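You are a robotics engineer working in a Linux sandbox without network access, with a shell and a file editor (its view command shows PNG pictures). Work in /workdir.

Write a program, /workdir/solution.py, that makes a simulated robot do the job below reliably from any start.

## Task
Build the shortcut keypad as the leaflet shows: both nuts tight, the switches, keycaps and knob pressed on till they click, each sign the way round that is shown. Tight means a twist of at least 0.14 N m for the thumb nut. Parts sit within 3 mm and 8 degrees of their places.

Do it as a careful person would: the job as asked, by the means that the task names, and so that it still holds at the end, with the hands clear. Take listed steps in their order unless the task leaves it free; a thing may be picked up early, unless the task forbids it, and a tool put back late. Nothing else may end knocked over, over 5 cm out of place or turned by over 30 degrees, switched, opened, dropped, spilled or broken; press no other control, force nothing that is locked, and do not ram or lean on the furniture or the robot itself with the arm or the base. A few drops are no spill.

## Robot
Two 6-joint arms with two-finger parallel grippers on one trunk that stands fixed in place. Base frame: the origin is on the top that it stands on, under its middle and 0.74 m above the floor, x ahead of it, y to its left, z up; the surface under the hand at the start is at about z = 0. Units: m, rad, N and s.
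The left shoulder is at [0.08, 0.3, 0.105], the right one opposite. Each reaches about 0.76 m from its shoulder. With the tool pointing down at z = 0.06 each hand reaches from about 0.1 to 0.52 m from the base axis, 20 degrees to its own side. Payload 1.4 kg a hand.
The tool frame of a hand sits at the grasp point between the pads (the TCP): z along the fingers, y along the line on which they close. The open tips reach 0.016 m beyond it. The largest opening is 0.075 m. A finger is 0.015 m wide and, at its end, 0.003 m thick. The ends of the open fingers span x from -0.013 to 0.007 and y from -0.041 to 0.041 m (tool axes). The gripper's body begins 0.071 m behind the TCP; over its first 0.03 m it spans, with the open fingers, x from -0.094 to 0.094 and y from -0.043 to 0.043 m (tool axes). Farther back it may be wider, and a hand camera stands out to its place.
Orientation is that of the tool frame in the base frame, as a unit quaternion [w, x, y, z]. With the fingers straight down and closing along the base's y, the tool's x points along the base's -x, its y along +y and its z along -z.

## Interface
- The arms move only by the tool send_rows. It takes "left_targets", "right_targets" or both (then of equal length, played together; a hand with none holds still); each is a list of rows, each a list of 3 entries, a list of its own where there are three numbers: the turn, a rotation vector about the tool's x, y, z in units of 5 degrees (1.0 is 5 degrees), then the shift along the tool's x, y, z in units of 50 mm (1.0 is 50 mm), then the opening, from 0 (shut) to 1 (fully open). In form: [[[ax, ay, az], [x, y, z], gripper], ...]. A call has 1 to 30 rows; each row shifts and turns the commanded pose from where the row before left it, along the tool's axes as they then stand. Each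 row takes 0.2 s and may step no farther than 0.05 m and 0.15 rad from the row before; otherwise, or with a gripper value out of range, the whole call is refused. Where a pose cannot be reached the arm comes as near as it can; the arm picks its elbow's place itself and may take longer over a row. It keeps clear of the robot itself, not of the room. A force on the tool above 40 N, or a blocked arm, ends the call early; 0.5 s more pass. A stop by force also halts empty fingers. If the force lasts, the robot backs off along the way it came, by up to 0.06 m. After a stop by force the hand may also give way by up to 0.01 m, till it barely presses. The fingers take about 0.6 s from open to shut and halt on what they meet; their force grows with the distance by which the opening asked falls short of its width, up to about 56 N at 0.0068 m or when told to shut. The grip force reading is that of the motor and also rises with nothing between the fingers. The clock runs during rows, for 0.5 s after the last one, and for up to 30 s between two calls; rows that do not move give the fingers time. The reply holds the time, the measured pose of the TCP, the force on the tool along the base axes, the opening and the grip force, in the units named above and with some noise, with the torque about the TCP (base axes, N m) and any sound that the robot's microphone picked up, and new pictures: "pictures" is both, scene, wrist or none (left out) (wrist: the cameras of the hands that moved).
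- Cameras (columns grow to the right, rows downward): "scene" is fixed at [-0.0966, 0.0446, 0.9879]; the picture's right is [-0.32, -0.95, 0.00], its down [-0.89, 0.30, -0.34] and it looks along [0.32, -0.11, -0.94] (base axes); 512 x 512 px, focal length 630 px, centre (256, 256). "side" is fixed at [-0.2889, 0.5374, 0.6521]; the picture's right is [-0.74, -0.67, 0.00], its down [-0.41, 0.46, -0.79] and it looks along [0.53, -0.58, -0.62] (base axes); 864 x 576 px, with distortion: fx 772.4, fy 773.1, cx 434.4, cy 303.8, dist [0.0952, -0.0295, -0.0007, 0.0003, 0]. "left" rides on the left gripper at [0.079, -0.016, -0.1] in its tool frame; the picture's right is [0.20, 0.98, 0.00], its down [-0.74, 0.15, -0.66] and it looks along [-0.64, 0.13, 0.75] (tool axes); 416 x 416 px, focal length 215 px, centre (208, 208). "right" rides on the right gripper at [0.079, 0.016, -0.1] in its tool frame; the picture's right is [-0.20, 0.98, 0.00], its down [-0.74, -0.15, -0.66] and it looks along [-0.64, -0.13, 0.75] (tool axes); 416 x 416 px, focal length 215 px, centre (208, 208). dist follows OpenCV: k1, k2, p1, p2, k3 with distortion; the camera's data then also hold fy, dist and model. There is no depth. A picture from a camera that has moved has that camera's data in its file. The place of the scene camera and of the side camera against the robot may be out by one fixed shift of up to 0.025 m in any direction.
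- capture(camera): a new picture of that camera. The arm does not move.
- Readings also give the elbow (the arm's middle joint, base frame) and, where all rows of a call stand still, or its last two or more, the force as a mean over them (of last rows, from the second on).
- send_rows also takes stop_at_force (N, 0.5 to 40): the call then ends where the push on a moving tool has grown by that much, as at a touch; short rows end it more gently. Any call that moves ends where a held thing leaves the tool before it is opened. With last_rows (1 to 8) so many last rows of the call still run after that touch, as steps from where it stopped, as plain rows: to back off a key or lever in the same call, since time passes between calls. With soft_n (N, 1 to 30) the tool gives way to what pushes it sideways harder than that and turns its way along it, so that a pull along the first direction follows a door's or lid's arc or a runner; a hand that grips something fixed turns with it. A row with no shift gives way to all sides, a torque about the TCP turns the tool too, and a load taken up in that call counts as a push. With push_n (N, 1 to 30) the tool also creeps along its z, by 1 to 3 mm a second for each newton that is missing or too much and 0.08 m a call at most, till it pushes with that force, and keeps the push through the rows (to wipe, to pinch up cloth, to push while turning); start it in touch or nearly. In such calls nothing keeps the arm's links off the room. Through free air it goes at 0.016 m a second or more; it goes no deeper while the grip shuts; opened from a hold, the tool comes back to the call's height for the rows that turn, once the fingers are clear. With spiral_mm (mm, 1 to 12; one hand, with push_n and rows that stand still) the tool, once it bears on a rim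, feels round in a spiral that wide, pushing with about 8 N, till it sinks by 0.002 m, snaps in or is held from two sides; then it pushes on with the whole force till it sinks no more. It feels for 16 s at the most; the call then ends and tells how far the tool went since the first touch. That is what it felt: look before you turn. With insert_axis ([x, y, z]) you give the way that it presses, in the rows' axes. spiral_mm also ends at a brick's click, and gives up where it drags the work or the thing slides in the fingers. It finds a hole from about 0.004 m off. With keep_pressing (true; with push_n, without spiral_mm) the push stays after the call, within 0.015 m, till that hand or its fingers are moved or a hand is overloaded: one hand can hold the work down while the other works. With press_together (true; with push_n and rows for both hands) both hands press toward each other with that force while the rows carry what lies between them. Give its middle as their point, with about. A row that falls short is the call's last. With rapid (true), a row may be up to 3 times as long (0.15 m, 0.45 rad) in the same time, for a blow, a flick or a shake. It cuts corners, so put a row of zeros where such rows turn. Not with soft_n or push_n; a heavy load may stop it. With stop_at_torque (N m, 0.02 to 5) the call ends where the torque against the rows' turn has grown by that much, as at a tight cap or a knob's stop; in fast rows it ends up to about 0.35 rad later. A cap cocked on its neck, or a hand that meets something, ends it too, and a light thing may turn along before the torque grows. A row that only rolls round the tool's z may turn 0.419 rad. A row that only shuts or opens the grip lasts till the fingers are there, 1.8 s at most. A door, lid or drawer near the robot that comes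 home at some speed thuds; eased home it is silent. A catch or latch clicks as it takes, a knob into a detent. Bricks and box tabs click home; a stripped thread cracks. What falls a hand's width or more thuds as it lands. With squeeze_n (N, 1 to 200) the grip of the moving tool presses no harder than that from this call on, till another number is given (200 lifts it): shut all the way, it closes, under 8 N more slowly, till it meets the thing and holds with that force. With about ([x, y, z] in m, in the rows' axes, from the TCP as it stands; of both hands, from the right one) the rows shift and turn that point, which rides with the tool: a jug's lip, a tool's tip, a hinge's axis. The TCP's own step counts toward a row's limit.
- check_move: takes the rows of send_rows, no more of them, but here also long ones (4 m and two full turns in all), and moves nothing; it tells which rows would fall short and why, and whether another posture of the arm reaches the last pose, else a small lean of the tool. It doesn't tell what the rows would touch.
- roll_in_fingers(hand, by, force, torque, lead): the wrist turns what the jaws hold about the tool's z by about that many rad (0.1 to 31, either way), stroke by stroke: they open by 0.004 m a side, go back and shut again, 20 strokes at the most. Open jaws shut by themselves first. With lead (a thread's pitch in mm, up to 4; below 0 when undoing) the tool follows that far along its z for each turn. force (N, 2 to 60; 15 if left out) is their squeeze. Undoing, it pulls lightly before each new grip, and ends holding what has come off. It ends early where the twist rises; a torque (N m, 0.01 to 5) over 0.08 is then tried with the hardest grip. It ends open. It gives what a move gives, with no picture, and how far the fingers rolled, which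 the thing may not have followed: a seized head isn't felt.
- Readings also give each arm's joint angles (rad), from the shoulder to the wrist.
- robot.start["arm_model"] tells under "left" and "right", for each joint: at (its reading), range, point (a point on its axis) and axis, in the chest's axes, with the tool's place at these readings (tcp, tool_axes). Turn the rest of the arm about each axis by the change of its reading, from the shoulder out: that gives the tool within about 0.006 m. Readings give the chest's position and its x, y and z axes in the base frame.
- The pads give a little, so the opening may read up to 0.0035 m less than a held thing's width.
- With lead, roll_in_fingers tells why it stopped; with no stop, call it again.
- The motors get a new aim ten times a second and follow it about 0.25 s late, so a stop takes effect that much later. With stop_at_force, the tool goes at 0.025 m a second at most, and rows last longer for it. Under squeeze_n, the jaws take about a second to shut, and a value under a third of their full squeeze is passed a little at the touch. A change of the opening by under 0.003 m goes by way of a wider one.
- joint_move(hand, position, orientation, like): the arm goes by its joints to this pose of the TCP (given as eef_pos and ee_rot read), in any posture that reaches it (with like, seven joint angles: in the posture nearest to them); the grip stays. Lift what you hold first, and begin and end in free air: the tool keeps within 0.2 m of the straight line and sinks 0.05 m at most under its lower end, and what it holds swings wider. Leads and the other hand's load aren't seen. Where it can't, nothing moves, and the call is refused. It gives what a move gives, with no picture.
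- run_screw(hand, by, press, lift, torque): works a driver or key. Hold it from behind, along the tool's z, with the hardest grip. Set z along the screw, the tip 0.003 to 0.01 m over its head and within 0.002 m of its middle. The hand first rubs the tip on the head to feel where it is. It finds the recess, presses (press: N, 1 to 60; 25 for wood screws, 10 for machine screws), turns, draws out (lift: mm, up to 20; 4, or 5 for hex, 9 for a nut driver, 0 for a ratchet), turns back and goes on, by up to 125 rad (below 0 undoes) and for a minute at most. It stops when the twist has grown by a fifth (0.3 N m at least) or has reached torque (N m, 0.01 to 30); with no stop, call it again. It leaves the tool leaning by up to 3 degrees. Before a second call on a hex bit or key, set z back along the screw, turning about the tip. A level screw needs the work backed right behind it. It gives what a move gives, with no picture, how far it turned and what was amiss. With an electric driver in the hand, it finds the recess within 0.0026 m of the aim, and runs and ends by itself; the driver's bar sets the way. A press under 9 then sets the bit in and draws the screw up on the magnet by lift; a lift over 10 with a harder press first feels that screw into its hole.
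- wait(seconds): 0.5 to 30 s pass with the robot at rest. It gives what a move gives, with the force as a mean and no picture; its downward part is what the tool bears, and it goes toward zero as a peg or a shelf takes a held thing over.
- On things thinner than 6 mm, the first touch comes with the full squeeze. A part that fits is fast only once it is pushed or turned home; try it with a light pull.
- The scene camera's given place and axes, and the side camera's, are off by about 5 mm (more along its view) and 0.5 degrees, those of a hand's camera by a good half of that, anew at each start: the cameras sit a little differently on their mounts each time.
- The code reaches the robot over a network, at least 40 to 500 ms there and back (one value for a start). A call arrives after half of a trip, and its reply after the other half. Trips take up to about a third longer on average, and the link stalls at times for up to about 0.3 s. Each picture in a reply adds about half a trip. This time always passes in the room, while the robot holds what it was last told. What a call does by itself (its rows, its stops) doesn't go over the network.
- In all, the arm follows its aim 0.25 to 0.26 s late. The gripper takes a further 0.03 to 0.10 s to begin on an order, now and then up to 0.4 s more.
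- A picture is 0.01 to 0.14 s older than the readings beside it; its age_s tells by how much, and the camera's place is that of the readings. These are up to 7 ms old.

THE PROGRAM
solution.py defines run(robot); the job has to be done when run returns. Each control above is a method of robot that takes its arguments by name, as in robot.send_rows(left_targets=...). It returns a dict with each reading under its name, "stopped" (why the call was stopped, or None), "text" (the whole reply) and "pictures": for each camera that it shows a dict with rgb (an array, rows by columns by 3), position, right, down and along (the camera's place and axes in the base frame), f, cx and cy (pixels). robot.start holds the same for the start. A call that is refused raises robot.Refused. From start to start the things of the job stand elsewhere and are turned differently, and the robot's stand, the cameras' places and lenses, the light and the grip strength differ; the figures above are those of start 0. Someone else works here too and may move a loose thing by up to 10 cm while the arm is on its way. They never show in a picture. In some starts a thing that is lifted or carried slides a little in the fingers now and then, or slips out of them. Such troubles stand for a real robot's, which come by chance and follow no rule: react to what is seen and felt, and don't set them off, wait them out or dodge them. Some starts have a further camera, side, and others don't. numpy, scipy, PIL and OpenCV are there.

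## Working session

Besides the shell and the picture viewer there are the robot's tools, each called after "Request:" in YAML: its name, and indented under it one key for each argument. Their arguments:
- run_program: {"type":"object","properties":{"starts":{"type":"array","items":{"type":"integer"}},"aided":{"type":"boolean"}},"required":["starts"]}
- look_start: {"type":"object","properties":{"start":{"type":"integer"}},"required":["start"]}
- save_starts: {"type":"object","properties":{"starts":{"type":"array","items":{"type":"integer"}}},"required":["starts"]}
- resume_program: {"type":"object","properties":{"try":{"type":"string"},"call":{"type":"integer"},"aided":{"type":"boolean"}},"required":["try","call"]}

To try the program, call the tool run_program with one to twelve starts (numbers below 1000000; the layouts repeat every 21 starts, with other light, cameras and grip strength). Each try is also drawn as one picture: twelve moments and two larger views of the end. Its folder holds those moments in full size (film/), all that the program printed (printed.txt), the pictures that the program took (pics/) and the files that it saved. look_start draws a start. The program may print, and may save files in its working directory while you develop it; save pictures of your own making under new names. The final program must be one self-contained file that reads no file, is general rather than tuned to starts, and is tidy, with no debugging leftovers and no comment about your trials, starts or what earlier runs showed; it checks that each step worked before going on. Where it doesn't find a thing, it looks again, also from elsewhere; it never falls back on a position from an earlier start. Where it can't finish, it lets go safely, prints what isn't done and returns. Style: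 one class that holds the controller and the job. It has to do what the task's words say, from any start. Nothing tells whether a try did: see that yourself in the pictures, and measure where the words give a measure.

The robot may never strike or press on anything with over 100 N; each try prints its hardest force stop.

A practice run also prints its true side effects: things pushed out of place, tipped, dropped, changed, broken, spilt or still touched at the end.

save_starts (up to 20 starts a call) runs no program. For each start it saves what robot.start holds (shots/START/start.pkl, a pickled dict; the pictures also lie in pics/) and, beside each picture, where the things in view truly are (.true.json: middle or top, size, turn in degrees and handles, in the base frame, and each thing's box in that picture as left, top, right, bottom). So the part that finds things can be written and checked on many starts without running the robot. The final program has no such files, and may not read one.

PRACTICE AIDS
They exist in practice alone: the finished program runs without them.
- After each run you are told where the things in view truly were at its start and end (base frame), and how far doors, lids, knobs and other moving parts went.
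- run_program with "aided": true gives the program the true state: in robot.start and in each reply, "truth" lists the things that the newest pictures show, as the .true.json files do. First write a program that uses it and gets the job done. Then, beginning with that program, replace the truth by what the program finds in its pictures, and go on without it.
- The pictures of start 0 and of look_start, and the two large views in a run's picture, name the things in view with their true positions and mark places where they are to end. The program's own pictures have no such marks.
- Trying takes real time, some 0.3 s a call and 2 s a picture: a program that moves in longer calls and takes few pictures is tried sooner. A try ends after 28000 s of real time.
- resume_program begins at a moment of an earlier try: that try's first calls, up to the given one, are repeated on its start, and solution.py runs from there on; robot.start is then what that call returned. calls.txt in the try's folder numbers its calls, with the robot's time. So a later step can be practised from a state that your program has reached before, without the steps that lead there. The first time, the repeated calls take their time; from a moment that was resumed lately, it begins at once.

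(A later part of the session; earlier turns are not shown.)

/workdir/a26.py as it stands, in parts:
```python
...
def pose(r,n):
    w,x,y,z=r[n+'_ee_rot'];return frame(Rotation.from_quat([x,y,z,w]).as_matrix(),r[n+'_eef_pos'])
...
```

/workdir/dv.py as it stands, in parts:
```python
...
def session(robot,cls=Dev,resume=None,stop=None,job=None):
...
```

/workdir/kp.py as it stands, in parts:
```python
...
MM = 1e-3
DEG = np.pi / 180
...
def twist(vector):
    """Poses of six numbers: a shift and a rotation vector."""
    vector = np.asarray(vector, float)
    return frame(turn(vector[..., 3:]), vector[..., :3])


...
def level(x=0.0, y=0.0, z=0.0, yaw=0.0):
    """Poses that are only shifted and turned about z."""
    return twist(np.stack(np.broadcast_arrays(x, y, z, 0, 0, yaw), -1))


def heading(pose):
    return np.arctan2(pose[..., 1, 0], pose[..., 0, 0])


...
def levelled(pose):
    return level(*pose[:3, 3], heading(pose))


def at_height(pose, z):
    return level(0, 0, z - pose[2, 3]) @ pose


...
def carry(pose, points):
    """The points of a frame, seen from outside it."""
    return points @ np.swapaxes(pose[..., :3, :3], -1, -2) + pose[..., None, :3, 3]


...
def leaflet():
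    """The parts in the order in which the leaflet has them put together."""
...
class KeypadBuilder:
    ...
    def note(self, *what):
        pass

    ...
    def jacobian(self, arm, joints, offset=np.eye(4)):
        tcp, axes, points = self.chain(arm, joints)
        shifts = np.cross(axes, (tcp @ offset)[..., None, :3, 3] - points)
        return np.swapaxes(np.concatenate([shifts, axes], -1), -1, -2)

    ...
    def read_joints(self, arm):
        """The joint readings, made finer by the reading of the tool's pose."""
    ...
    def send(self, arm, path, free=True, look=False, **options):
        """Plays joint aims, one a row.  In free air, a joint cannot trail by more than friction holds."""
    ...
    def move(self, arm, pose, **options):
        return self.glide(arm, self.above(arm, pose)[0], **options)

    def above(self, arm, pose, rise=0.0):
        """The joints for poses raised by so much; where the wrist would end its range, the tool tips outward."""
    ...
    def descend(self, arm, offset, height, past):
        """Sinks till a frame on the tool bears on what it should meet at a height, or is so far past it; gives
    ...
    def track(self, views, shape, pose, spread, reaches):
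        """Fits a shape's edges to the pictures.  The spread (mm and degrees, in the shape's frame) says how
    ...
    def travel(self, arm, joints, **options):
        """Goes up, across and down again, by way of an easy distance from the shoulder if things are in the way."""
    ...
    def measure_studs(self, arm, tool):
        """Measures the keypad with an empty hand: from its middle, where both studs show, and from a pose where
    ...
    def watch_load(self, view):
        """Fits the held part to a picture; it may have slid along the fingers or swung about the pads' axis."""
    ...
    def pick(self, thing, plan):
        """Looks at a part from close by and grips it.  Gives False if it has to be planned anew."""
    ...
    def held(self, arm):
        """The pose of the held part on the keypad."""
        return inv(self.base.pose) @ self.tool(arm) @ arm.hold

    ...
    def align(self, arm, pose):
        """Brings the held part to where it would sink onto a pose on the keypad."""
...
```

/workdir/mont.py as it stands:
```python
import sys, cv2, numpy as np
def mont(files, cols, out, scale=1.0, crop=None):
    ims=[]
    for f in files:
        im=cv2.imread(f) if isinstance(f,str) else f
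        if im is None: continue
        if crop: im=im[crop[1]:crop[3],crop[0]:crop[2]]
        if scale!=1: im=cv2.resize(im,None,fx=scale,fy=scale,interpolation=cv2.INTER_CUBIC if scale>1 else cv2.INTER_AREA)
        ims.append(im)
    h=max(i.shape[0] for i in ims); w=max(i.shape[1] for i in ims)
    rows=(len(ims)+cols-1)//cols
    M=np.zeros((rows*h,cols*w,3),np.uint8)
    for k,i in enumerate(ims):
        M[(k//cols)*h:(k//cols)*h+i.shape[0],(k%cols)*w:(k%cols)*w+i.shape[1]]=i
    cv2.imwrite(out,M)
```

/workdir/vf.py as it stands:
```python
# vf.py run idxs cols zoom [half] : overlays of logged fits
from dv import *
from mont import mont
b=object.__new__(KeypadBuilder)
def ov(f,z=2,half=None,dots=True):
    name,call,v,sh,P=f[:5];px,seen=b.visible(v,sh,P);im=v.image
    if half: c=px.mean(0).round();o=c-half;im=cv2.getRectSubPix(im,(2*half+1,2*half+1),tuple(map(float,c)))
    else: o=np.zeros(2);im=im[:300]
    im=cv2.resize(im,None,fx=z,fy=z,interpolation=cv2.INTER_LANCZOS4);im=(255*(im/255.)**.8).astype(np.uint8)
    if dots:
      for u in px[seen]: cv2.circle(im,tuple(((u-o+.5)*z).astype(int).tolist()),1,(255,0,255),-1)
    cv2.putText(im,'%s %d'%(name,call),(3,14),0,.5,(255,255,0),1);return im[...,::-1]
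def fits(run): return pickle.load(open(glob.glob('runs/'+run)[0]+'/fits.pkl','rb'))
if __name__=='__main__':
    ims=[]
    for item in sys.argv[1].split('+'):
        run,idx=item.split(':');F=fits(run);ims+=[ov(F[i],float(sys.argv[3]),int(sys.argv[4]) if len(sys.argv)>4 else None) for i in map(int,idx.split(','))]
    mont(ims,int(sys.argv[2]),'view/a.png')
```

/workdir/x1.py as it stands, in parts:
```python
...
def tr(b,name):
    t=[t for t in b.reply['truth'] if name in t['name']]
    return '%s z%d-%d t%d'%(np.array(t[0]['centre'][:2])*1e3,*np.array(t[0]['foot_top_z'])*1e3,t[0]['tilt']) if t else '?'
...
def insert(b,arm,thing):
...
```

View /workdir/view/a.png

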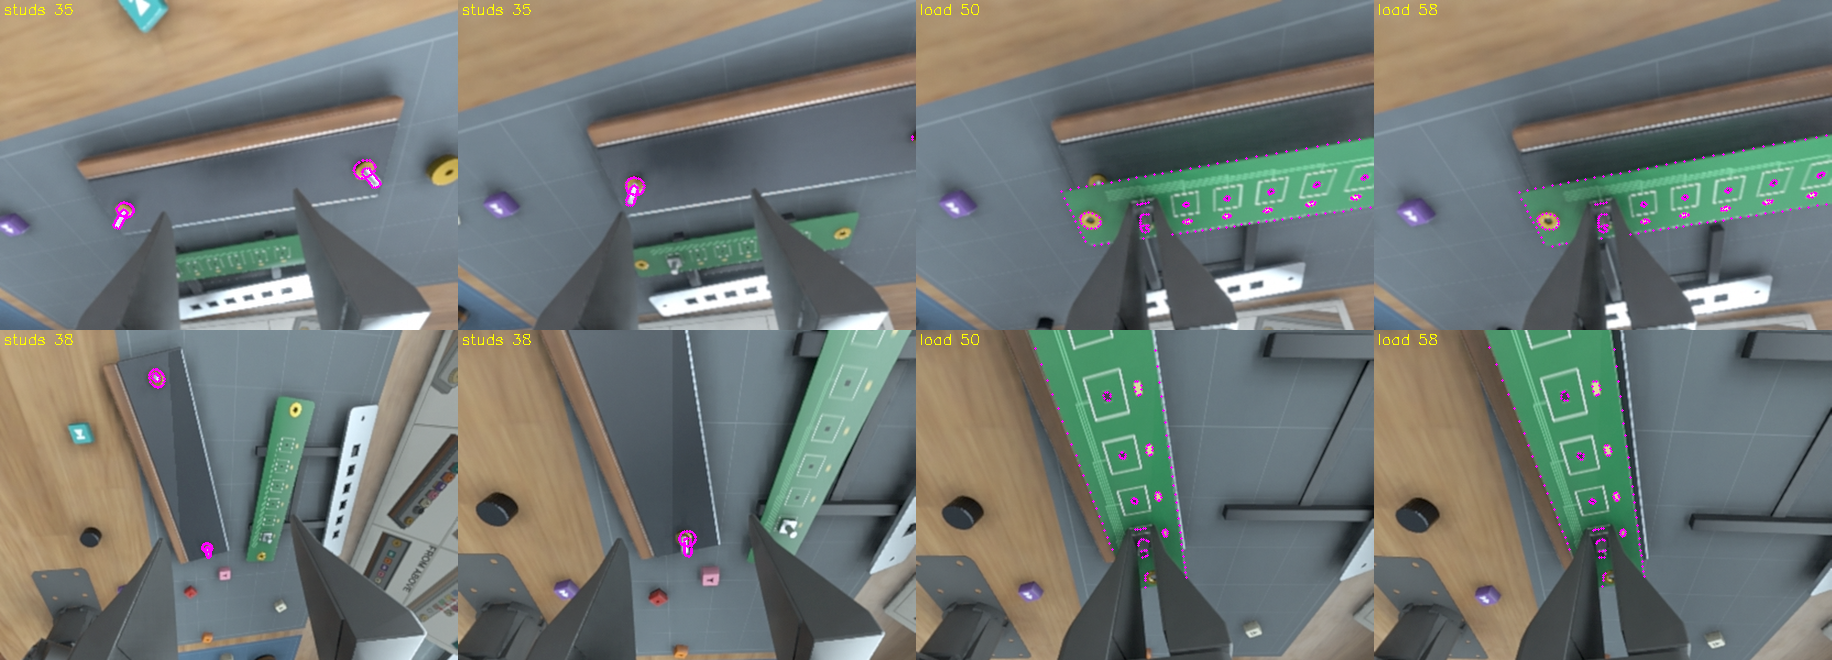

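```bash
cd /workdir; cat > q8.py <<'E'
from vf import *
import kp
for r in sorted(glob.glob('runs/053*')):
    F=fits(r[5:]);S=[f for f in F if f[0]=='studs']
    if not S: continue
    def tl(P): return np.array([P[2,1],-P[2,0]])/DEG
    f=S[0];v=f[2];v.image=v.image.astype(np.float32);P=f[4].astype(float);v2=S[1][2];v2.image=v2.image.astype(np.float32)
    sh=leaflet()[0].shape
    Q=b.track([v,v2],sh,levelled(P),[3,3,3,1,1,1],(3,2,2,1.5,1.5))
    st=sh[sh[:,2]>.014]
    Q2=b.track([v,v2],st,Q,[1,1,1,.01,.01,.5],(2,1.5,1.5))
    tips=np.array([[.095,0,.037],[-.095,0,.037]])
    d=lambda A:(carry(inv(P)@A,tips)-tips).ravel()/MM
    print(r[-2:],'studs',tl(P),'board',tl(S[2][4]) if len(S)>2 else '', 'outline',tl(Q),d(Q),d(Q2),'cam',(inv(P)@v2.camera)[:3,3]/MM)
E
python q8.py
```

```text
76 studs [0.3 0.4] board [-1.3  0.9] outline [0.3 0.2] [-0.1  0.6  0.7 -0.1  0.3 -0.1] [-0.3 -0.2  0.4 -0.3  0.3 -0.4] cam [ 38.8 -81.2 171.9]
77 studs [ 0.3 -0.5] board [-0.6 -0.7] outline [ 1.1 -0.8] [-0.3 -0.4  0.5 -0.3  0.3 -0.5] [-0.3 -0.5  0.5 -0.3 -0.1 -0.5] cam [ 39.4 -79.  167.3]
78 studs [-0.1  0.3] board [0.2 0. ] outline [1.4 0.4] [ 0.1 -0.3 -0.1  0.1 -0.1  0.4] [ 0.1 -0.5 -0.2  0.1 -0.3  0.2] cam [ 41.1  82.5 178.2]
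79 studs [0.3 1.2] board [-0.5 -0.3] outline [0.2 0.9] [-0.1 -0.3  0.8 -0.1  0.1 -0.1] [-0.2 -0.3  0.6 -0.2  0.1 -0.3] cam [ 68.4 -79.4 173.2]
80 studs [-0.8  0.2] board [-1.6 -0.3] outline [-0.4 -0.1] [-0.4 -0.5  0.7 -0.4  0.2 -0.3] [-0.3 -0.4  0.5 -0.3  0.2 -0.6] cam [ 42.2 -82.7 161. ]
81 studs [-0.1 -0.4] board [-1.3 -0.8] outline [-0.4 -0.7] [-0.4 -0.4  0.6 -0.4  0.5 -0.5] [-0.4 -0.3  0.5 -0.4  0.5 -0.6] cam [ 44.  -81.  170.6]
83 studs [0.1 0.6] board [ 0.  -0.1] outline [ 1.2 -0.4] [-1.1 -0.8  1.4 -1.1  1.1 -1.8] [-1.1 -0.9  1.3 -1.   0.9 -1.9] cam [ 39.2 -82.4 173.6]
84 studs [-0.2  1.3] board [-0.   1.5] outline [-1.7 -0. ] [-1.9 -1.4  1.8 -1.8  2.1 -2.6] [-1.9 -1.2  1.8 -1.8  2.  -2.6] cam [ 33.9 -87.5 164.7]
85 studs [-0.3  0.3] board [-0.1  0.7] outline [ 3.3 -0.1] [ 0.2 -0.6 -1.4  0.2 -1.4 -2.7] [ 0.2 -1.  -1.2  0.2 -1.5 -2.6] cam [-21.   18.2 175. ]
88 studs [0.5 0.4] board [-0.6  0.8] outline [1.5 0.5] [ 0.1  0.1  0.1  0.1 -0.1  0.3] [ 0.  -0.2 -0.1  0.  -0.2  0.1] cam [ 40.5 -85.  173.9]
95 studs [ 0.1 -0.1] board  outline [0.6 0.9] [ 0.3  0.  -0.2  0.4  0.   3.3] [ 0.5 -0.1 -0.   0.5 -0.   3.5] cam [-18.1  18.1 177.9]
```

```bash
cd /workdir; cat > x3.py <<'E'
from x1 import *
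NEAR=level(.095)
def hp(b,arm,aim): return (inv(aim@NEAR)@b.held(arm)@NEAR)[:3,3]/MM
def rub(b,arm,aim,base,r0,r1,split):
    J=b.jacobian(arm,arm.link,arm.hold@NEAR);n=25
    a=np.linspace(0,4*np.pi,n);r=np.linspace(r0,r1,n)*MM
    d=np.zeros((n,6));d[:,0]=r*np.cos(a);d[:,1]=r*np.sin(a)
    q=np.zeros((n,6));q[:,:3]=d[:,:3]@inv(J[:3,:3]).T
    path=base+q+np.tanh(np.gradient(q,axis=0)/.0007)*(SLIDE*.7+BACKLASH)
    out=[]
    for p in np.array_split(path,split):
        b.send(arm,p,free=False);out.append(hp(b,arm,aim));out.append(b.reply[arm.name+'_wrist_force'][2])
        if out[-2][2]<b.z0-2: break
    b.note('rub',r1,*out,tr(b,'board'))
    return out[-2][2]<b.z0-2
def job(b):
    for a in b.arms:
        a.motor=b.read_joints(a);a.aim=a.motor+a.aim-a.aim
    b.cur='board';t=b.board
    plan=b.plan(t);slot=inv(b.base.pose)@plan.goal;arm=plan.arm
    b.measure_studs(arm,at_height(slot,LOOKOUT)@inv(plan.hold));assert b.pick(t,plan)
    b.watch_load(b.travel(arm,b.above(arm,b.base.pose@at_height(slot,LOOKOUT)@inv(arm.hold))[0],look=True))
    for k,(x,y,N) in enumerate([(0,0,2.5),(0,0,2.5),(1.5,0,2.5),(-1.5,0,4),(0,-3,4),(1.5,-2,1.5)]):
        aim=level(x*MM,y*MM,0)@at_height(slot,BOARD.entry)@NEAR@twist([0,0,0,0,1.5*DEG,0])@inv(NEAR)
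        b.align(arm,aim)
        sunk=b.descend(arm,arm.hold@NEAR,(b.base.pose@aim@NEAR)[2,3],4*MM);b.z0=hp(b,arm,aim)[2]
        b.note('TRY',x,y,N,hp(b,arm,aim),tr(b,'board'))
        if sunk<2.5*MM:
            base=arm.link+(np.array([0,0,-N])@b.jacobian(arm,arm.link,arm.hold@NEAR)[:3])*(1/STIFFNESS+arm.errors[1])
            for r0,r1 in ((.5,2),(2,3.5),(3.5,5),(5,6.5),(6.5,8)):
                if rub(b,arm,aim,base,r0,r1,5 if k==0 else 1): break
        b.note('END',(inv(slot)@b.held(arm)@NEAR)[:3,3]/MM,tr(b,'board'))
        b.send(arm,[arm.motor],free=False)
        b.watch_load(b.move(arm,b.base.pose@level(*b.held(arm)[:2,3],.047,heading(slot))@inv(arm.hold),look=True,pace=.3))
E
cat > solution.py <<'E'
import sys,os;sys.path.insert(0,'/workdir')
from x3 import *
def run(robot): session(robot,resume=('053_start84','board'),job=job)
E
python -c "import x3"
```

```text
(no output)
```

Request:
resume_program:
  try: "053_start84"
  call: 30
  aided: true

```text
start 84: the program ran to its end; ended at 307 s after 109 calls; force stops 0; side effects: kp board is still touched; picture: runs/057_start84/film.png
truly, at the start (base frame, m): keypad base middle [0.202, -0.019, 0.019], turned -92.0 degrees; circuit board middle [0.297, -0.05, 0.019], turned -90.0 degrees; switch plate middle [0.371, -0.051, 0.012], turned -85.0 degrees; thumb nut middle [0.233, 0.14, 0.007], turned -83.0 degrees; thumb nut middle [0.014, 0.071, 0.007], turned 162.0 degrees; red key switch middle [0.007, 0.189, 0.008], turned -52.0 degrees; blue key switch middle [0.358, 0.239, 0.008], turned 14.0 degrees; yellow key switch middle [0.068, 0.091, 0.008], turned -13.0 degrees; green key switch middle [0.037, 0.137, 0.008], turned -5.0 degrees; brown key switch middle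 [0.084, 0.023, 0.008], turned -74.0 degrees; teal keycap middle [0.093, -0.043, 0.006], turned 22.0 degrees; orange keycap middle [0.052, -0.096, 0.006], turned -179.0 degrees; purple keycap middle [0.203, -0.235, 0.006], turned 2.0 degrees; pink keycap middle [0.155, -0.318, 0.006], turned 169.0 degrees; cream keycap middle [0.202, -0.295, 0.006], turned 50.0 degrees; knurled knob middle [0.401, -0.263, 0.009], turned 60.0 degrees
truly, at the end (base frame, m): keypad base middle [0.202, -0.019, 0.019], turned -92.0 degrees; circuit board middle [0.208, -0.022, 0.056], turned -92.0 degrees; switch plate middle [0.371, -0.051, 0.012], turned -85.0 degrees; thumb nut middle [0.233, 0.14, 0.007], turned -83.0 degrees; thumb nut middle [0.014, 0.071, 0.007], turned 162.0 degrees; red key switch middle [0.007, 0.189, 0.008], turned -52.0 degrees; blue key switch middle [0.358, 0.239, 0.008], turned 14.0 degrees; yellow key switch middle [0.068, 0.091, 0.008], turned -13.0 degrees; green key switch middle [0.037, 0.137, 0.008], turned -5.0 degrees; brown key switch middle [0.084, 0.023, 0.008], turned -74.0 degrees; teal keycap middle [0.093, -0.043, 0.006], turned 22.0 degrees; orange keycap middle [0.052, -0.096, 0.006], turned -179.0 degrees; purple keycap middle [0.203, -0.235, 0.006], turned 2.0 degrees; pink keycap middle [0.155, -0.318, 0.006], turned 169.0 degrees; cream keycap middle [0.202, -0.295, 0.006], turned 50.0 degrees; knurled knob middle [0.401, -0.263, 0.009], turned 60.0 degrees
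cpu 5
```

```bash
cd /workdir; grep -E "rub|TRY|END|studs|Error|File" runs/057*/log.txt | sed 's/-0\.0/0/g' | cut -c1-220
```

```text
35 84s studs [0.8 -0.4 -0.1 -1.5 1.0 0.7] 0.43 #1
35 84s studs [0 -0.1 0.1 0.0 0.0 0] #2
52 106s TRY 0 0 2.5 [0.4 0.0 0] [208. -21.] z37-56 t0
57 116s rub 2 [0.5 0 -0.1] 3.1 [0.5 0.2 0] 3.5 [0.5 0.2 0.1] 3.3 [0.5 0.3 0] 4.5 [0.3 0.3 0.0] 3.6 [209. -21.] z37-56 t0
62 125s rub 3.5 [0.7 0.6 0.1] 5.2 [0.7 0.8 -0.2] 3.6 [0.6 0.5 -0.1] 4.0 [0.9 1.1 -0.2] 4.6 [0.9 1.4 -0.1] 3.4 [210. -21.] z37-56 t0
67 134s rub 5 [-0.2 0.2 0.1] 2.6 [1.2 1.6 0.2] 2.6 [0.8 1.7 0.2] 3.1 [0.8 1.1 0.2] 3.6 [1.0 2.1 -0.1] 4.5 [212. -22.] z37-56 t1
72 143s rub 6.5 [-1.5 0.0 0.0] 4.4 [1.9 4.0 0.2] 0.70 [0.4 3.0 0.0] 2.9 [0.3 2.6 0.3] 4.8 [1.0 3.2 -0.1] 4.3 [213. -21.] z36-57 t1
74 146s rub 8 [-2.4 -1.0 -0.1] 3.4 [0.6 -0.8 -2.7] -0.30 [208. -20.] z33-60 t3
74 146s END [95.6 -0.8 16.3] [208. -20.] z33-60 t3
85 159s TRY 0 0 2.5 [-0.2 1.3 0.6] [210. -20.] z37-61 t2
86 165s rub 2 [0 1.9 0.6] 2.8 [211. -20.] z37-60 t1
87 171s rub 3.5 [1.3 4.3 0.4] 2.3 [214. -22.] z37-59 t1
88 177s rub 5 [2.0 5.0 0.5] 2.6 [215. -23.] z37-57 t1
89 182s rub 6.5 [2.6 5.3 0.5] 1.4 [216. -24.] z37-57 t1
90 188s rub 8 [3.1 7.5 0.6] 1.3 [219. -24.] z37-57 t1
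90 188s END [98.1 7.5 19.5] [219. -24.] z37-57 t1
98 198s TRY 1.5 0 2.5 [0 0.9 1.0] [209. -22.] z37-62 t2
99 204s rub 2 [-0.3 1.0 1.1] 3.0 [210. -22.] z37-61 t2
100 210s rub 3.5 [0.5 2.6 0.8] 3.5 [212. -23.] z37-60 t1
101 215s rub 5 [1.5 3.6 0.8] 2.6 [214. -24.] z37-60 t1
102 221s rub 6.5 [2.2 5.0 1.0] 2.7 [216. -25.] z37-60 t1
103 227s rub 8 [3.5 3.8 0.6] 3.4 [214. -26.] z36-58 t1
103 227s END [100.0 3.8 19.5] [214. -26.] z36-58 t1
114 239s TRY -1.5 0 4 [0.1 -0.3 1.1] [209. -19.] z37-62 t2
115 245s rub 2 [-0.2 -0.4 1.2] 4.0 [209. -19.] z37-62 t2
116 251s rub 3.5 [-0.2 -0.2 1.1] 4.0 [210. -19.] z37-62 t2
117 257s rub 5 [0.8 1.5 0.9] 4.6 [213. -21.] z37-62 t2
118 263s rub 6.5 [2.4 4.1 0.8] 4.5 [216. -22.] z37-60 t1
119 268s rub 8 [1.7 3.0 0.7] 3.8 [215. -21.] z37-59 t1
119 268s END [95.2 3.0 19.6] [215. -21.] z37-59 t1
126 277s TRY 0 -3 4 [-0.1 0.5 -5.0] [207. -20.] z30-56 t2
126 277s END [94.8 -2.5 14.0] [207. -20.] z30-56 t2
134 287s TRY 1.5 -2 1.5 [-0.3 0.7 0.8] [208. -21.] z36-64 t3
135 293s rub 2 [-0.4 0.8 1.2] 2.3 [208. -22.] z36-64 t3
136 299s rub 3.5 [1.0 2.9 1.3] 1.8 [211. -24.] z36-64 t3
137 305s rub 5 [-1.7 1.0 -1.6] -1.6 [208. -20.] z34-63 t3
137 305s END [94.7 -1.0 17.5] [208. -20.] z34-63 t3
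```

```bash
cd /workdir; wc -l src/*.py; cat mk.sh; cat src/00_head.py src/10_math.py src/15_shapes.py
```

```text
   68 src/00_head.py
   89 src/10_math.py
  129 src/15_shapes.py
  238 src/20_arm.py
  218 src/30_camera.py
  173 src/40_find.py
  167 src/50_plan.py
  392 src/60_handle.py
   79 src/70_job.py
 1553 total
#!/bin/sh
cd /workdir; cat src/*.py > kp.py; python3 -m pyflakes kp.py 2>/dev/null; python3 -c "import kp"
"""Builds the shortcut keypad with two soft arms and their hand cameras.

Lengths are in m and angles in rad, except in the tables of shapes, which are in mm.
A pose is a 4 x 4 matrix.  The keypad's frame lies on the table midway between its studs,
with x toward the knob and y away from the wooden strip.
"""
import itertools
import re

import cv2
import numpy as np
from numpy.linalg import inv, norm
from scipy.ndimage import maximum_filter
from scipy.signal import fftconvolve
from scipy.spatial import ConvexHull, cKDTree
from scipy.spatial.transform import Rotation

MM = 1e-3
DEG = np.pi / 180
JOINTS = [0, 1, 3, 4, 5, 6]
FULL_GAP = 0.075
FLAT = [0, 0, 1, 0, 0, -1]
DOWN = np.diag([-1.0, 1.0, -1.0, 1.0])

# Friction: how far a joint trails its aim while it moves, and how far it may at rest.
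SLIDE = np.array([3.5, 7, 4.5, 5, 5, 5]) * 1e-3
STICK = np.array([8, 18, 10, 13, 13, 13]) * 1e-3
BACKLASH = np.array([2.2, 0, 0, 0, 0, 0]) * 1e-3
STIFFNESS = np.array([80, 80, 80, 10, 10, 10])
LINK_MASSES = np.array([0, 1.3, 1.2, 0.4, 0.4, 0.7])

# Errors of an arm, usual value and spread.  The rows: joint offsets, sag per N m of gravity,
# twist of the arm's foot, twist of the camera's mount.
USUAL_ERRORS = np.array([[0, 0, 24, 0, 0, 0], [0, 1.2, 0, 24, 35, 0],
                         [0, 0, 0, 0, -14, 0], [0, 0, 0, 0, 0, 0]]) * 1e-3
ERROR_SPREAD = np.array([[25, 20, 20, 55, 40, 35], [0, 1, 1.5, 6, 10, 0],
                         [8, 8, 6, 8, 8, 0], [0.4, 0.4, 0.4, 3, 3, 3]]) * 1e-3

# Joint angles of the views over the table; the same angles give the mirrored pose on the right.
SURVEY = [[-0.9, -0.4, 1.9, 1.4, 1.8, -1.7], [-0.1, -0.3, 1.9, 1.4, 1.9, -1.5],
          [0.9, 0.0, 1.8, 1.3, 2.0, -1.8], [1.1, -0.3, 1.9, 1.4, 1.7, -1.3],
          [0.9, 0.4, 1.2, 1.35, 1.6, 0.0], [0.6, -0.2, 1.9, 1.3, 1.3, 1.4],
          [0.5, -0.3, 2.0, 1.3, 1.1, 1.9], [0.3, -0.3, 2.0, 1.3, 1.3, 1.8],
          [-0.7, -0.3, 1.9, 1.0, 1.3, 1.8], [-0.9, 0.0, 1.8, 1.3, 1.1, 1.7],
          [-1.6, -0.3, 2.0, 1.3, 1.2, 1.5], [-1.3, -0.3, 1.8, 1.4, 1.3, 1.1]]
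PARK = np.array([-0.9, -0.1, 1.7, 1.4, 1.57, 0.0])

# Outlines of the left hand's fingers as its camera sees them: x, outward from the pad, z.
FINGERS = np.array([[[13.1, 15.9, -47.7], [9.7, 6.2, -17.2], [5.2, 3.1, 15.2],
                     [5.2, 0.3, 15.2], [-8.3, -0.1, 11.6], [-41.0, 0.8, -36.6]],
                    [[12.8, 13.4, -48.1], [9.5, 4.6, -16.4], [5.8, 2.9, 14.8],
                     [5.8, 0.1, 14.8], [-7.2, 0.4, 15.3], [-41.9, -0.5, -36.1]]]) * MM
# Cross sections of a finger from its tip up: z, least x, greatest x, thickness.
FINGER_SECTIONS = np.array([[15.2, -8, 5.5, 3], [-17, -29, 9.6, 5.5],
                            [-48, -46, 13, 15], [-68, -50, 16, 29]]) * MM
TIP = 15.2 * MM
PAD = -1.3 * MM
TIPS = np.array([[-1, 0, 0, PAD], [0, 1, 0, 0], [0, 0, -1, TIP], [0, 0, 0, 1]])
LOOKOUT = 52 * MM
LEAN = 9 * DEG
CRUISE = 0.085
OPENING = 15 * MM
HOVER = 35 * MM
GIVE = 0.1 * MM
TIGHT = 0.3
DIAGONALS = np.array([[1, 1], [-1, -1], [1, -1], [-1, 1]]) / np.sqrt(2)
DRAG = 3
HOPS = [(0, 0), (0, 0), (1.2, 0), (-1.2, 0), (0, 1.2), (0, -1.2), (2, 1), (-2, -1), (2, -1), (-2, 1)]


class Record:
    """A plain bundle of named values."""

    def __init__(self, **values):
        vars(self).update(values)


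def turn(vector):
    """Rotation matrices of rotation vectors."""
    vector = np.asarray(vector, float)
    angle = norm(vector, axis=-1)[..., None, None] + 1e-30
    skew = np.cross(np.eye(3), vector[..., None, :]) / angle
    return np.eye(3) + np.sin(angle) * skew + (1 - np.cos(angle)) * skew @ skew


def frame(rotation, position):
    """Poses of rotations and positions."""
    rotation, position = np.asarray(rotation, float), np.asarray(position, float)
    pose = np.zeros(np.broadcast_shapes(rotation.shape[:-2], position.shape[:-1]) + (4, 4))
    pose[..., :3, :3], pose[..., :3, 3], pose[..., 3, 3] = rotation, position, 1
    return pose


def twist(vector):
    """Poses of six numbers: a shift and a rotation vector."""
    vector = np.asarray(vector, float)
    return frame(turn(vector[..., 3:]), vector[..., :3])


def untwist(pose):
    return np.r_[pose[:3, 3], Rotation.from_matrix(pose[:3, :3]).as_rotvec()]


def level(x=0.0, y=0.0, z=0.0, yaw=0.0):
    """Poses that are only shifted and turned about z."""
    return twist(np.stack(np.broadcast_arrays(x, y, z, 0, 0, yaw), -1))


def heading(pose):
    return np.arctan2(pose[..., 1, 0], pose[..., 0, 0])


def wrap(angle):
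    return (angle + np.pi) % (2 * np.pi) - np.pi


def levelled(pose):
    return level(*pose[:3, 3], heading(pose))


def at_height(pose, z):
    return level(0, 0, z - pose[2, 3]) @ pose


def backed(tool, distance):
    """A pose of the tool, drawn back along its fingers."""
    return tool @ level(z=-distance)


def carry(pose, points):
    """The points of a frame, seen from outside it."""
    return points @ np.swapaxes(pose[..., :3, :3], -1, -2) + pose[..., None, :3, 3]


def unit(vectors):
    return vectors / (norm(vectors, axis=-1, keepdims=True) + 1e-12)


def span(half, step):
    """Even steps from -half to half."""
    return np.linspace(-half, half, 2 * round(half / step) + 1)


def grid(*ranges):
    """All combinations of the ranges' values, one row for each range."""
    return np.reshape(np.meshgrid(*ranges, indexing='ij'), (len(ranges), -1))


def edge_points(corners, counts):
    """Points spread along a line through the corners, each with the line's direction."""
    points = [a + np.outer((np.arange(n) + 1) / (n + 1), b - a)
              for a, b, n in zip(corners, corners[1:], counts)]
    return np.vstack(points), np.repeat(unit(np.diff(corners, axis=0)), counts, axis=0)


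def correlate(image, kernel):
    return fftconvolve(image, kernel[::-1, ::-1].conj(), 'same').real


def oblong(length, width, z=0.0, x=0.0, y=0.0, corner=0.0):
    """The corners of a rectangle, which may be cut off."""
    a, b = length / 2, width / 2
    half = [[a, corner - b], [a, b - corner], [a - corner, b], [corner - a, b]] if corner else [[a, -b], [a, b]]
    return np.array([[x + sign * u, y + sign * v, z] for sign in (1, -1) for u, v in half])


def circle(diameter, z=0.0, x=0.0, count=24):
    angles = np.arange(count) * 2 * np.pi / count
    return np.c_[x + diameter / 2 * np.cos(angles), diameter / 2 * np.sin(angles), np.full(count, z)]


def drawn(corners, step=1.5):
    """The edges of a flat figure: rows of point, direction, and the normals of the faces that meet there."""
    corners = np.vstack([corners, corners[0]])
    points, tangents = edge_points(corners, np.ceil(norm(np.diff(corners, axis=0), axis=1) / step).astype(int))
    return np.c_[points * MM, tangents, np.tile(FLAT, (len(points), 1))]


def solid(*rings, step=1.5):
    """The edges of the convex body round these corners; each one shows only where it is on the outline."""
    hull, rows = ConvexHull(np.vstack(rings)), []
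    normals = hull.equations[:, :3]
    for face, corner in np.ndindex(hull.neighbors.shape):
        other, ends = hull.neighbors[face, corner], hull.points[np.delete(hull.simplices[face], corner)]
        if other > face and normals[face] @ normals[other] < 0.999:
            points, tangents = edge_points(ends, [int(np.ceil(norm(ends[1] - ends[0]) / step))])
            rows.append(np.c_[points * MM, tangents, np.tile(np.r_[normals[face], normals[other]], (len(points), 1))])
    return np.vstack(rows)


def sign(*halves, upright=False):
    """The edges of a keycap's sign, from one half of each of its figures."""
    figures = [np.array(half + [(x, -y) for x, y in half[::-1] if y]) for half in halves]
    return [drawn(np.c_[figure[:, ::-1] if upright else figure, [10.2] * len(figure)], 1.2) for figure in figures]


def part(name, kind, colour, x=0.0, edges=()):
    """A part, with x as its place along the keypad.  Its frame lies in the middle of its underside."""
    return Record(name=name, kind=kind, colour=np.array(colour), x=x * MM, pose=None, slot=None, done=False,
                  shape=np.vstack([*kind.edges, *edges]))


def likeness(colours, wanted):
    """How like a wanted colour these are, from 0 to 1.  Light and glare change much but the hue."""
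    chroma, own = ((rgb @ np.exp(2j * np.pi / 3 * np.arange(3))) for rgb in (colours, wanted))
    change = (chroma - own) * np.exp(-1j * np.angle(own))
    shade = np.log((colours.mean(-1) + 20) / (wanted.mean() + 20))
    misfit = np.stack([change.real / (20 + 0.6 * abs(own)), change.imag / (18 + 0.12 * abs(own)), shade / 0.85])
    return 1 / (1 + norm(misfit, axis=0) ** 4)


def kind(size, turns, edges, patch=None, handle=0, floor=0, force=3, **lengths):
    """What parts of a kind share.  So many turns leave it the same, and its patch has the part's colour.

    handle, width, tips: where along it the fingers hold it, how far apart, and how far above its underside.
    entry, seat: the height of its underside where it first meets the keypad, and where it ends.
    """
    low, high = np.array(size).T * MM
    patch = np.array(patch or size).T * MM
    return Record(middle=(low + high) / 2, half=(high - low) / 2, top=high[2], turns=turns, edges=edges,
                  patch=Record(middle=patch.mean(0), half=(patch[1] - patch[0]) / 2), long=high[0] > 0.1,
                  handle=handle * MM, floor=floor * MM, force=force,
                  **{name: length * MM for name, length in lengths.items()})


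def block(length, width, height):
    return [(-length / 2, length / 2), (-width / 2, width / 2), (0, height)]


SLOTS = [-60, -36, -12, 12, 36, 60]
STUDS = [-95, 95]
BASE = kind([(-113, 113), (-45, 29), (0, 12)], 1,
            [solid(oblong(222, 72, 3, y=-8), oblong(224.7, 74, 12.7, y=-8), step=6),
             drawn(np.array([[-112, -31, 13.2], [112, -31, 13.2]]), 12),
             *(solid(circle(13, 14.5, x, 16), circle(13, 18, x, 16), step=2) for x in STUDS),
             *(solid(circle(5.2, 19, x, 12), circle(5.2, 36.2, x, 12)) for x in STUDS)],
            patch=[(-113, 113), (-44, -31), (0, 12)], seat=0)
BOARD = kind(block(210, 44, 2), 1,
             [solid(oblong(209.8, 43.8, 0), oblong(209.8, 43.8, 2), step=5),
              *(drawn(oblong(4.5, 2.8, 2, x, 13), 2.5) for x in SLOTS),
              *(drawn(oblong(2.8, 2.8, 2, x)) for x in SLOTS[:5]),
              solid(oblong(11.3, 11.3, 2, SLOTS[5]), oblong(11.3, 11.3, 8.8, SLOTS[5]), step=2),
              solid(circle(6, 9, SLOTS[5], 12), circle(6, 18, SLOTS[5], 12), step=2),
              *(drawn(circle(13, 3.5, x, 16), 4) for x in STUDS)],
             handle=SLOTS[5], width=11.3, tips=3, floor=2, entry=37, seat=18, force=5)
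PLATE = kind(block(214, 48, 4), 2,
             [drawn(oblong(214, 48, 4, corner=2), 5),
              *(drawn(oblong(14.2, 14.2, 4, x), 4) for x in SLOTS),
              *(drawn(circle(5.8, 4, x, 8), 4) for x in STUDS)], width=48, tips=-4, entry=37, seat=21, force=6)
NUT = kind(block(21, 21, 13), 0,
           [solid(circle(21.5, 3.3), circle(21.5, 12.8), step=3), drawn(circle(5.4, 12.8, 0, 8), 4)],
           width=21.5, tips=4, entry=37, seat=29.7)
SWITCH = kind(block(15, 15, 16), 4,
              [solid(oblong(13.4, 13.4), oblong(15.8, 15.8, 8.5), oblong(12.3, 12.3, 12), step=2)],
              width=15.5, tips=6.4, entry=25, seat=19.7, force=11)
CAP = kind(block(17.5, 17.5, 11), 1,
           [solid(oblong(18.5, 18.5, corner=1), oblong(15.5, 15.5, 10, corner=1), step=2)],
           width=18, tips=3, entry=35.3, seat=31.5, force=8)
KNOB = kind(block(21, 21, 17), 0, [solid(circle(21.2), circle(21, 15.8), step=3)],
            width=21, tips=5, entry=36, seat=26, force=12)


MAST = solid(circle(100, 0, count=32), circle(100, 42, count=32), step=5)


def leaflet():
    """The parts in the order in which the leaflet has them put together."""
    return [part('base', BASE, (160, 118, 88)),
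            part('board', BOARD, (66, 136, 86)),
            part('plate', PLATE, (190, 198, 205)),
            part('first nut', NUT, (122, 102, 33), STUDS[0]),
            part('second nut', NUT, (122, 102, 33), STUDS[1]),
            part('red switch', SWITCH, (173, 57, 52), SLOTS[0]),
            part('blue switch', SWITCH, (52, 101, 180), SLOTS[1]),
            part('yellow switch', SWITCH, (218, 196, 58), SLOTS[2]),
            part('green switch', SWITCH, (55, 126, 70), SLOTS[3]),
            part('brown switch', SWITCH, (115, 83, 61), SLOTS[4]),
            part('teal keycap', CAP, (70, 156, 155), SLOTS[0],
                 sign([(-4.2, 3.7), (-2.2, 3.7)], [(-2.6, 0), (3.9, 3.9)])),
            part('orange keycap', CAP, (233, 141, 60), SLOTS[1], sign([(-2.5, 3.4), (3.9, 0)])),
            part('purple keycap', CAP, (135, 105, 186), SLOTS[2],
                 sign([(-5.1, 3.8), (0.2, 0)], [(-0.4, 3.8), (5.2, 0)])),
            part('pink keycap', CAP, (236, 164, 194), SLOTS[3], sign([(-3.8, 1.5), (-1.2, 1.5), (2.8, 4.2)])),
            part('cream keycap', CAP, (210, 210, 196), SLOTS[4],
                 sign([(-3.7, 4.2), (-2.3, 4.2)], [(-0.6, 4.1), (4.2, 0)], upright=True)),
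            part('knob', KNOB, (34, 36, 40), SLOTS[5])]
```

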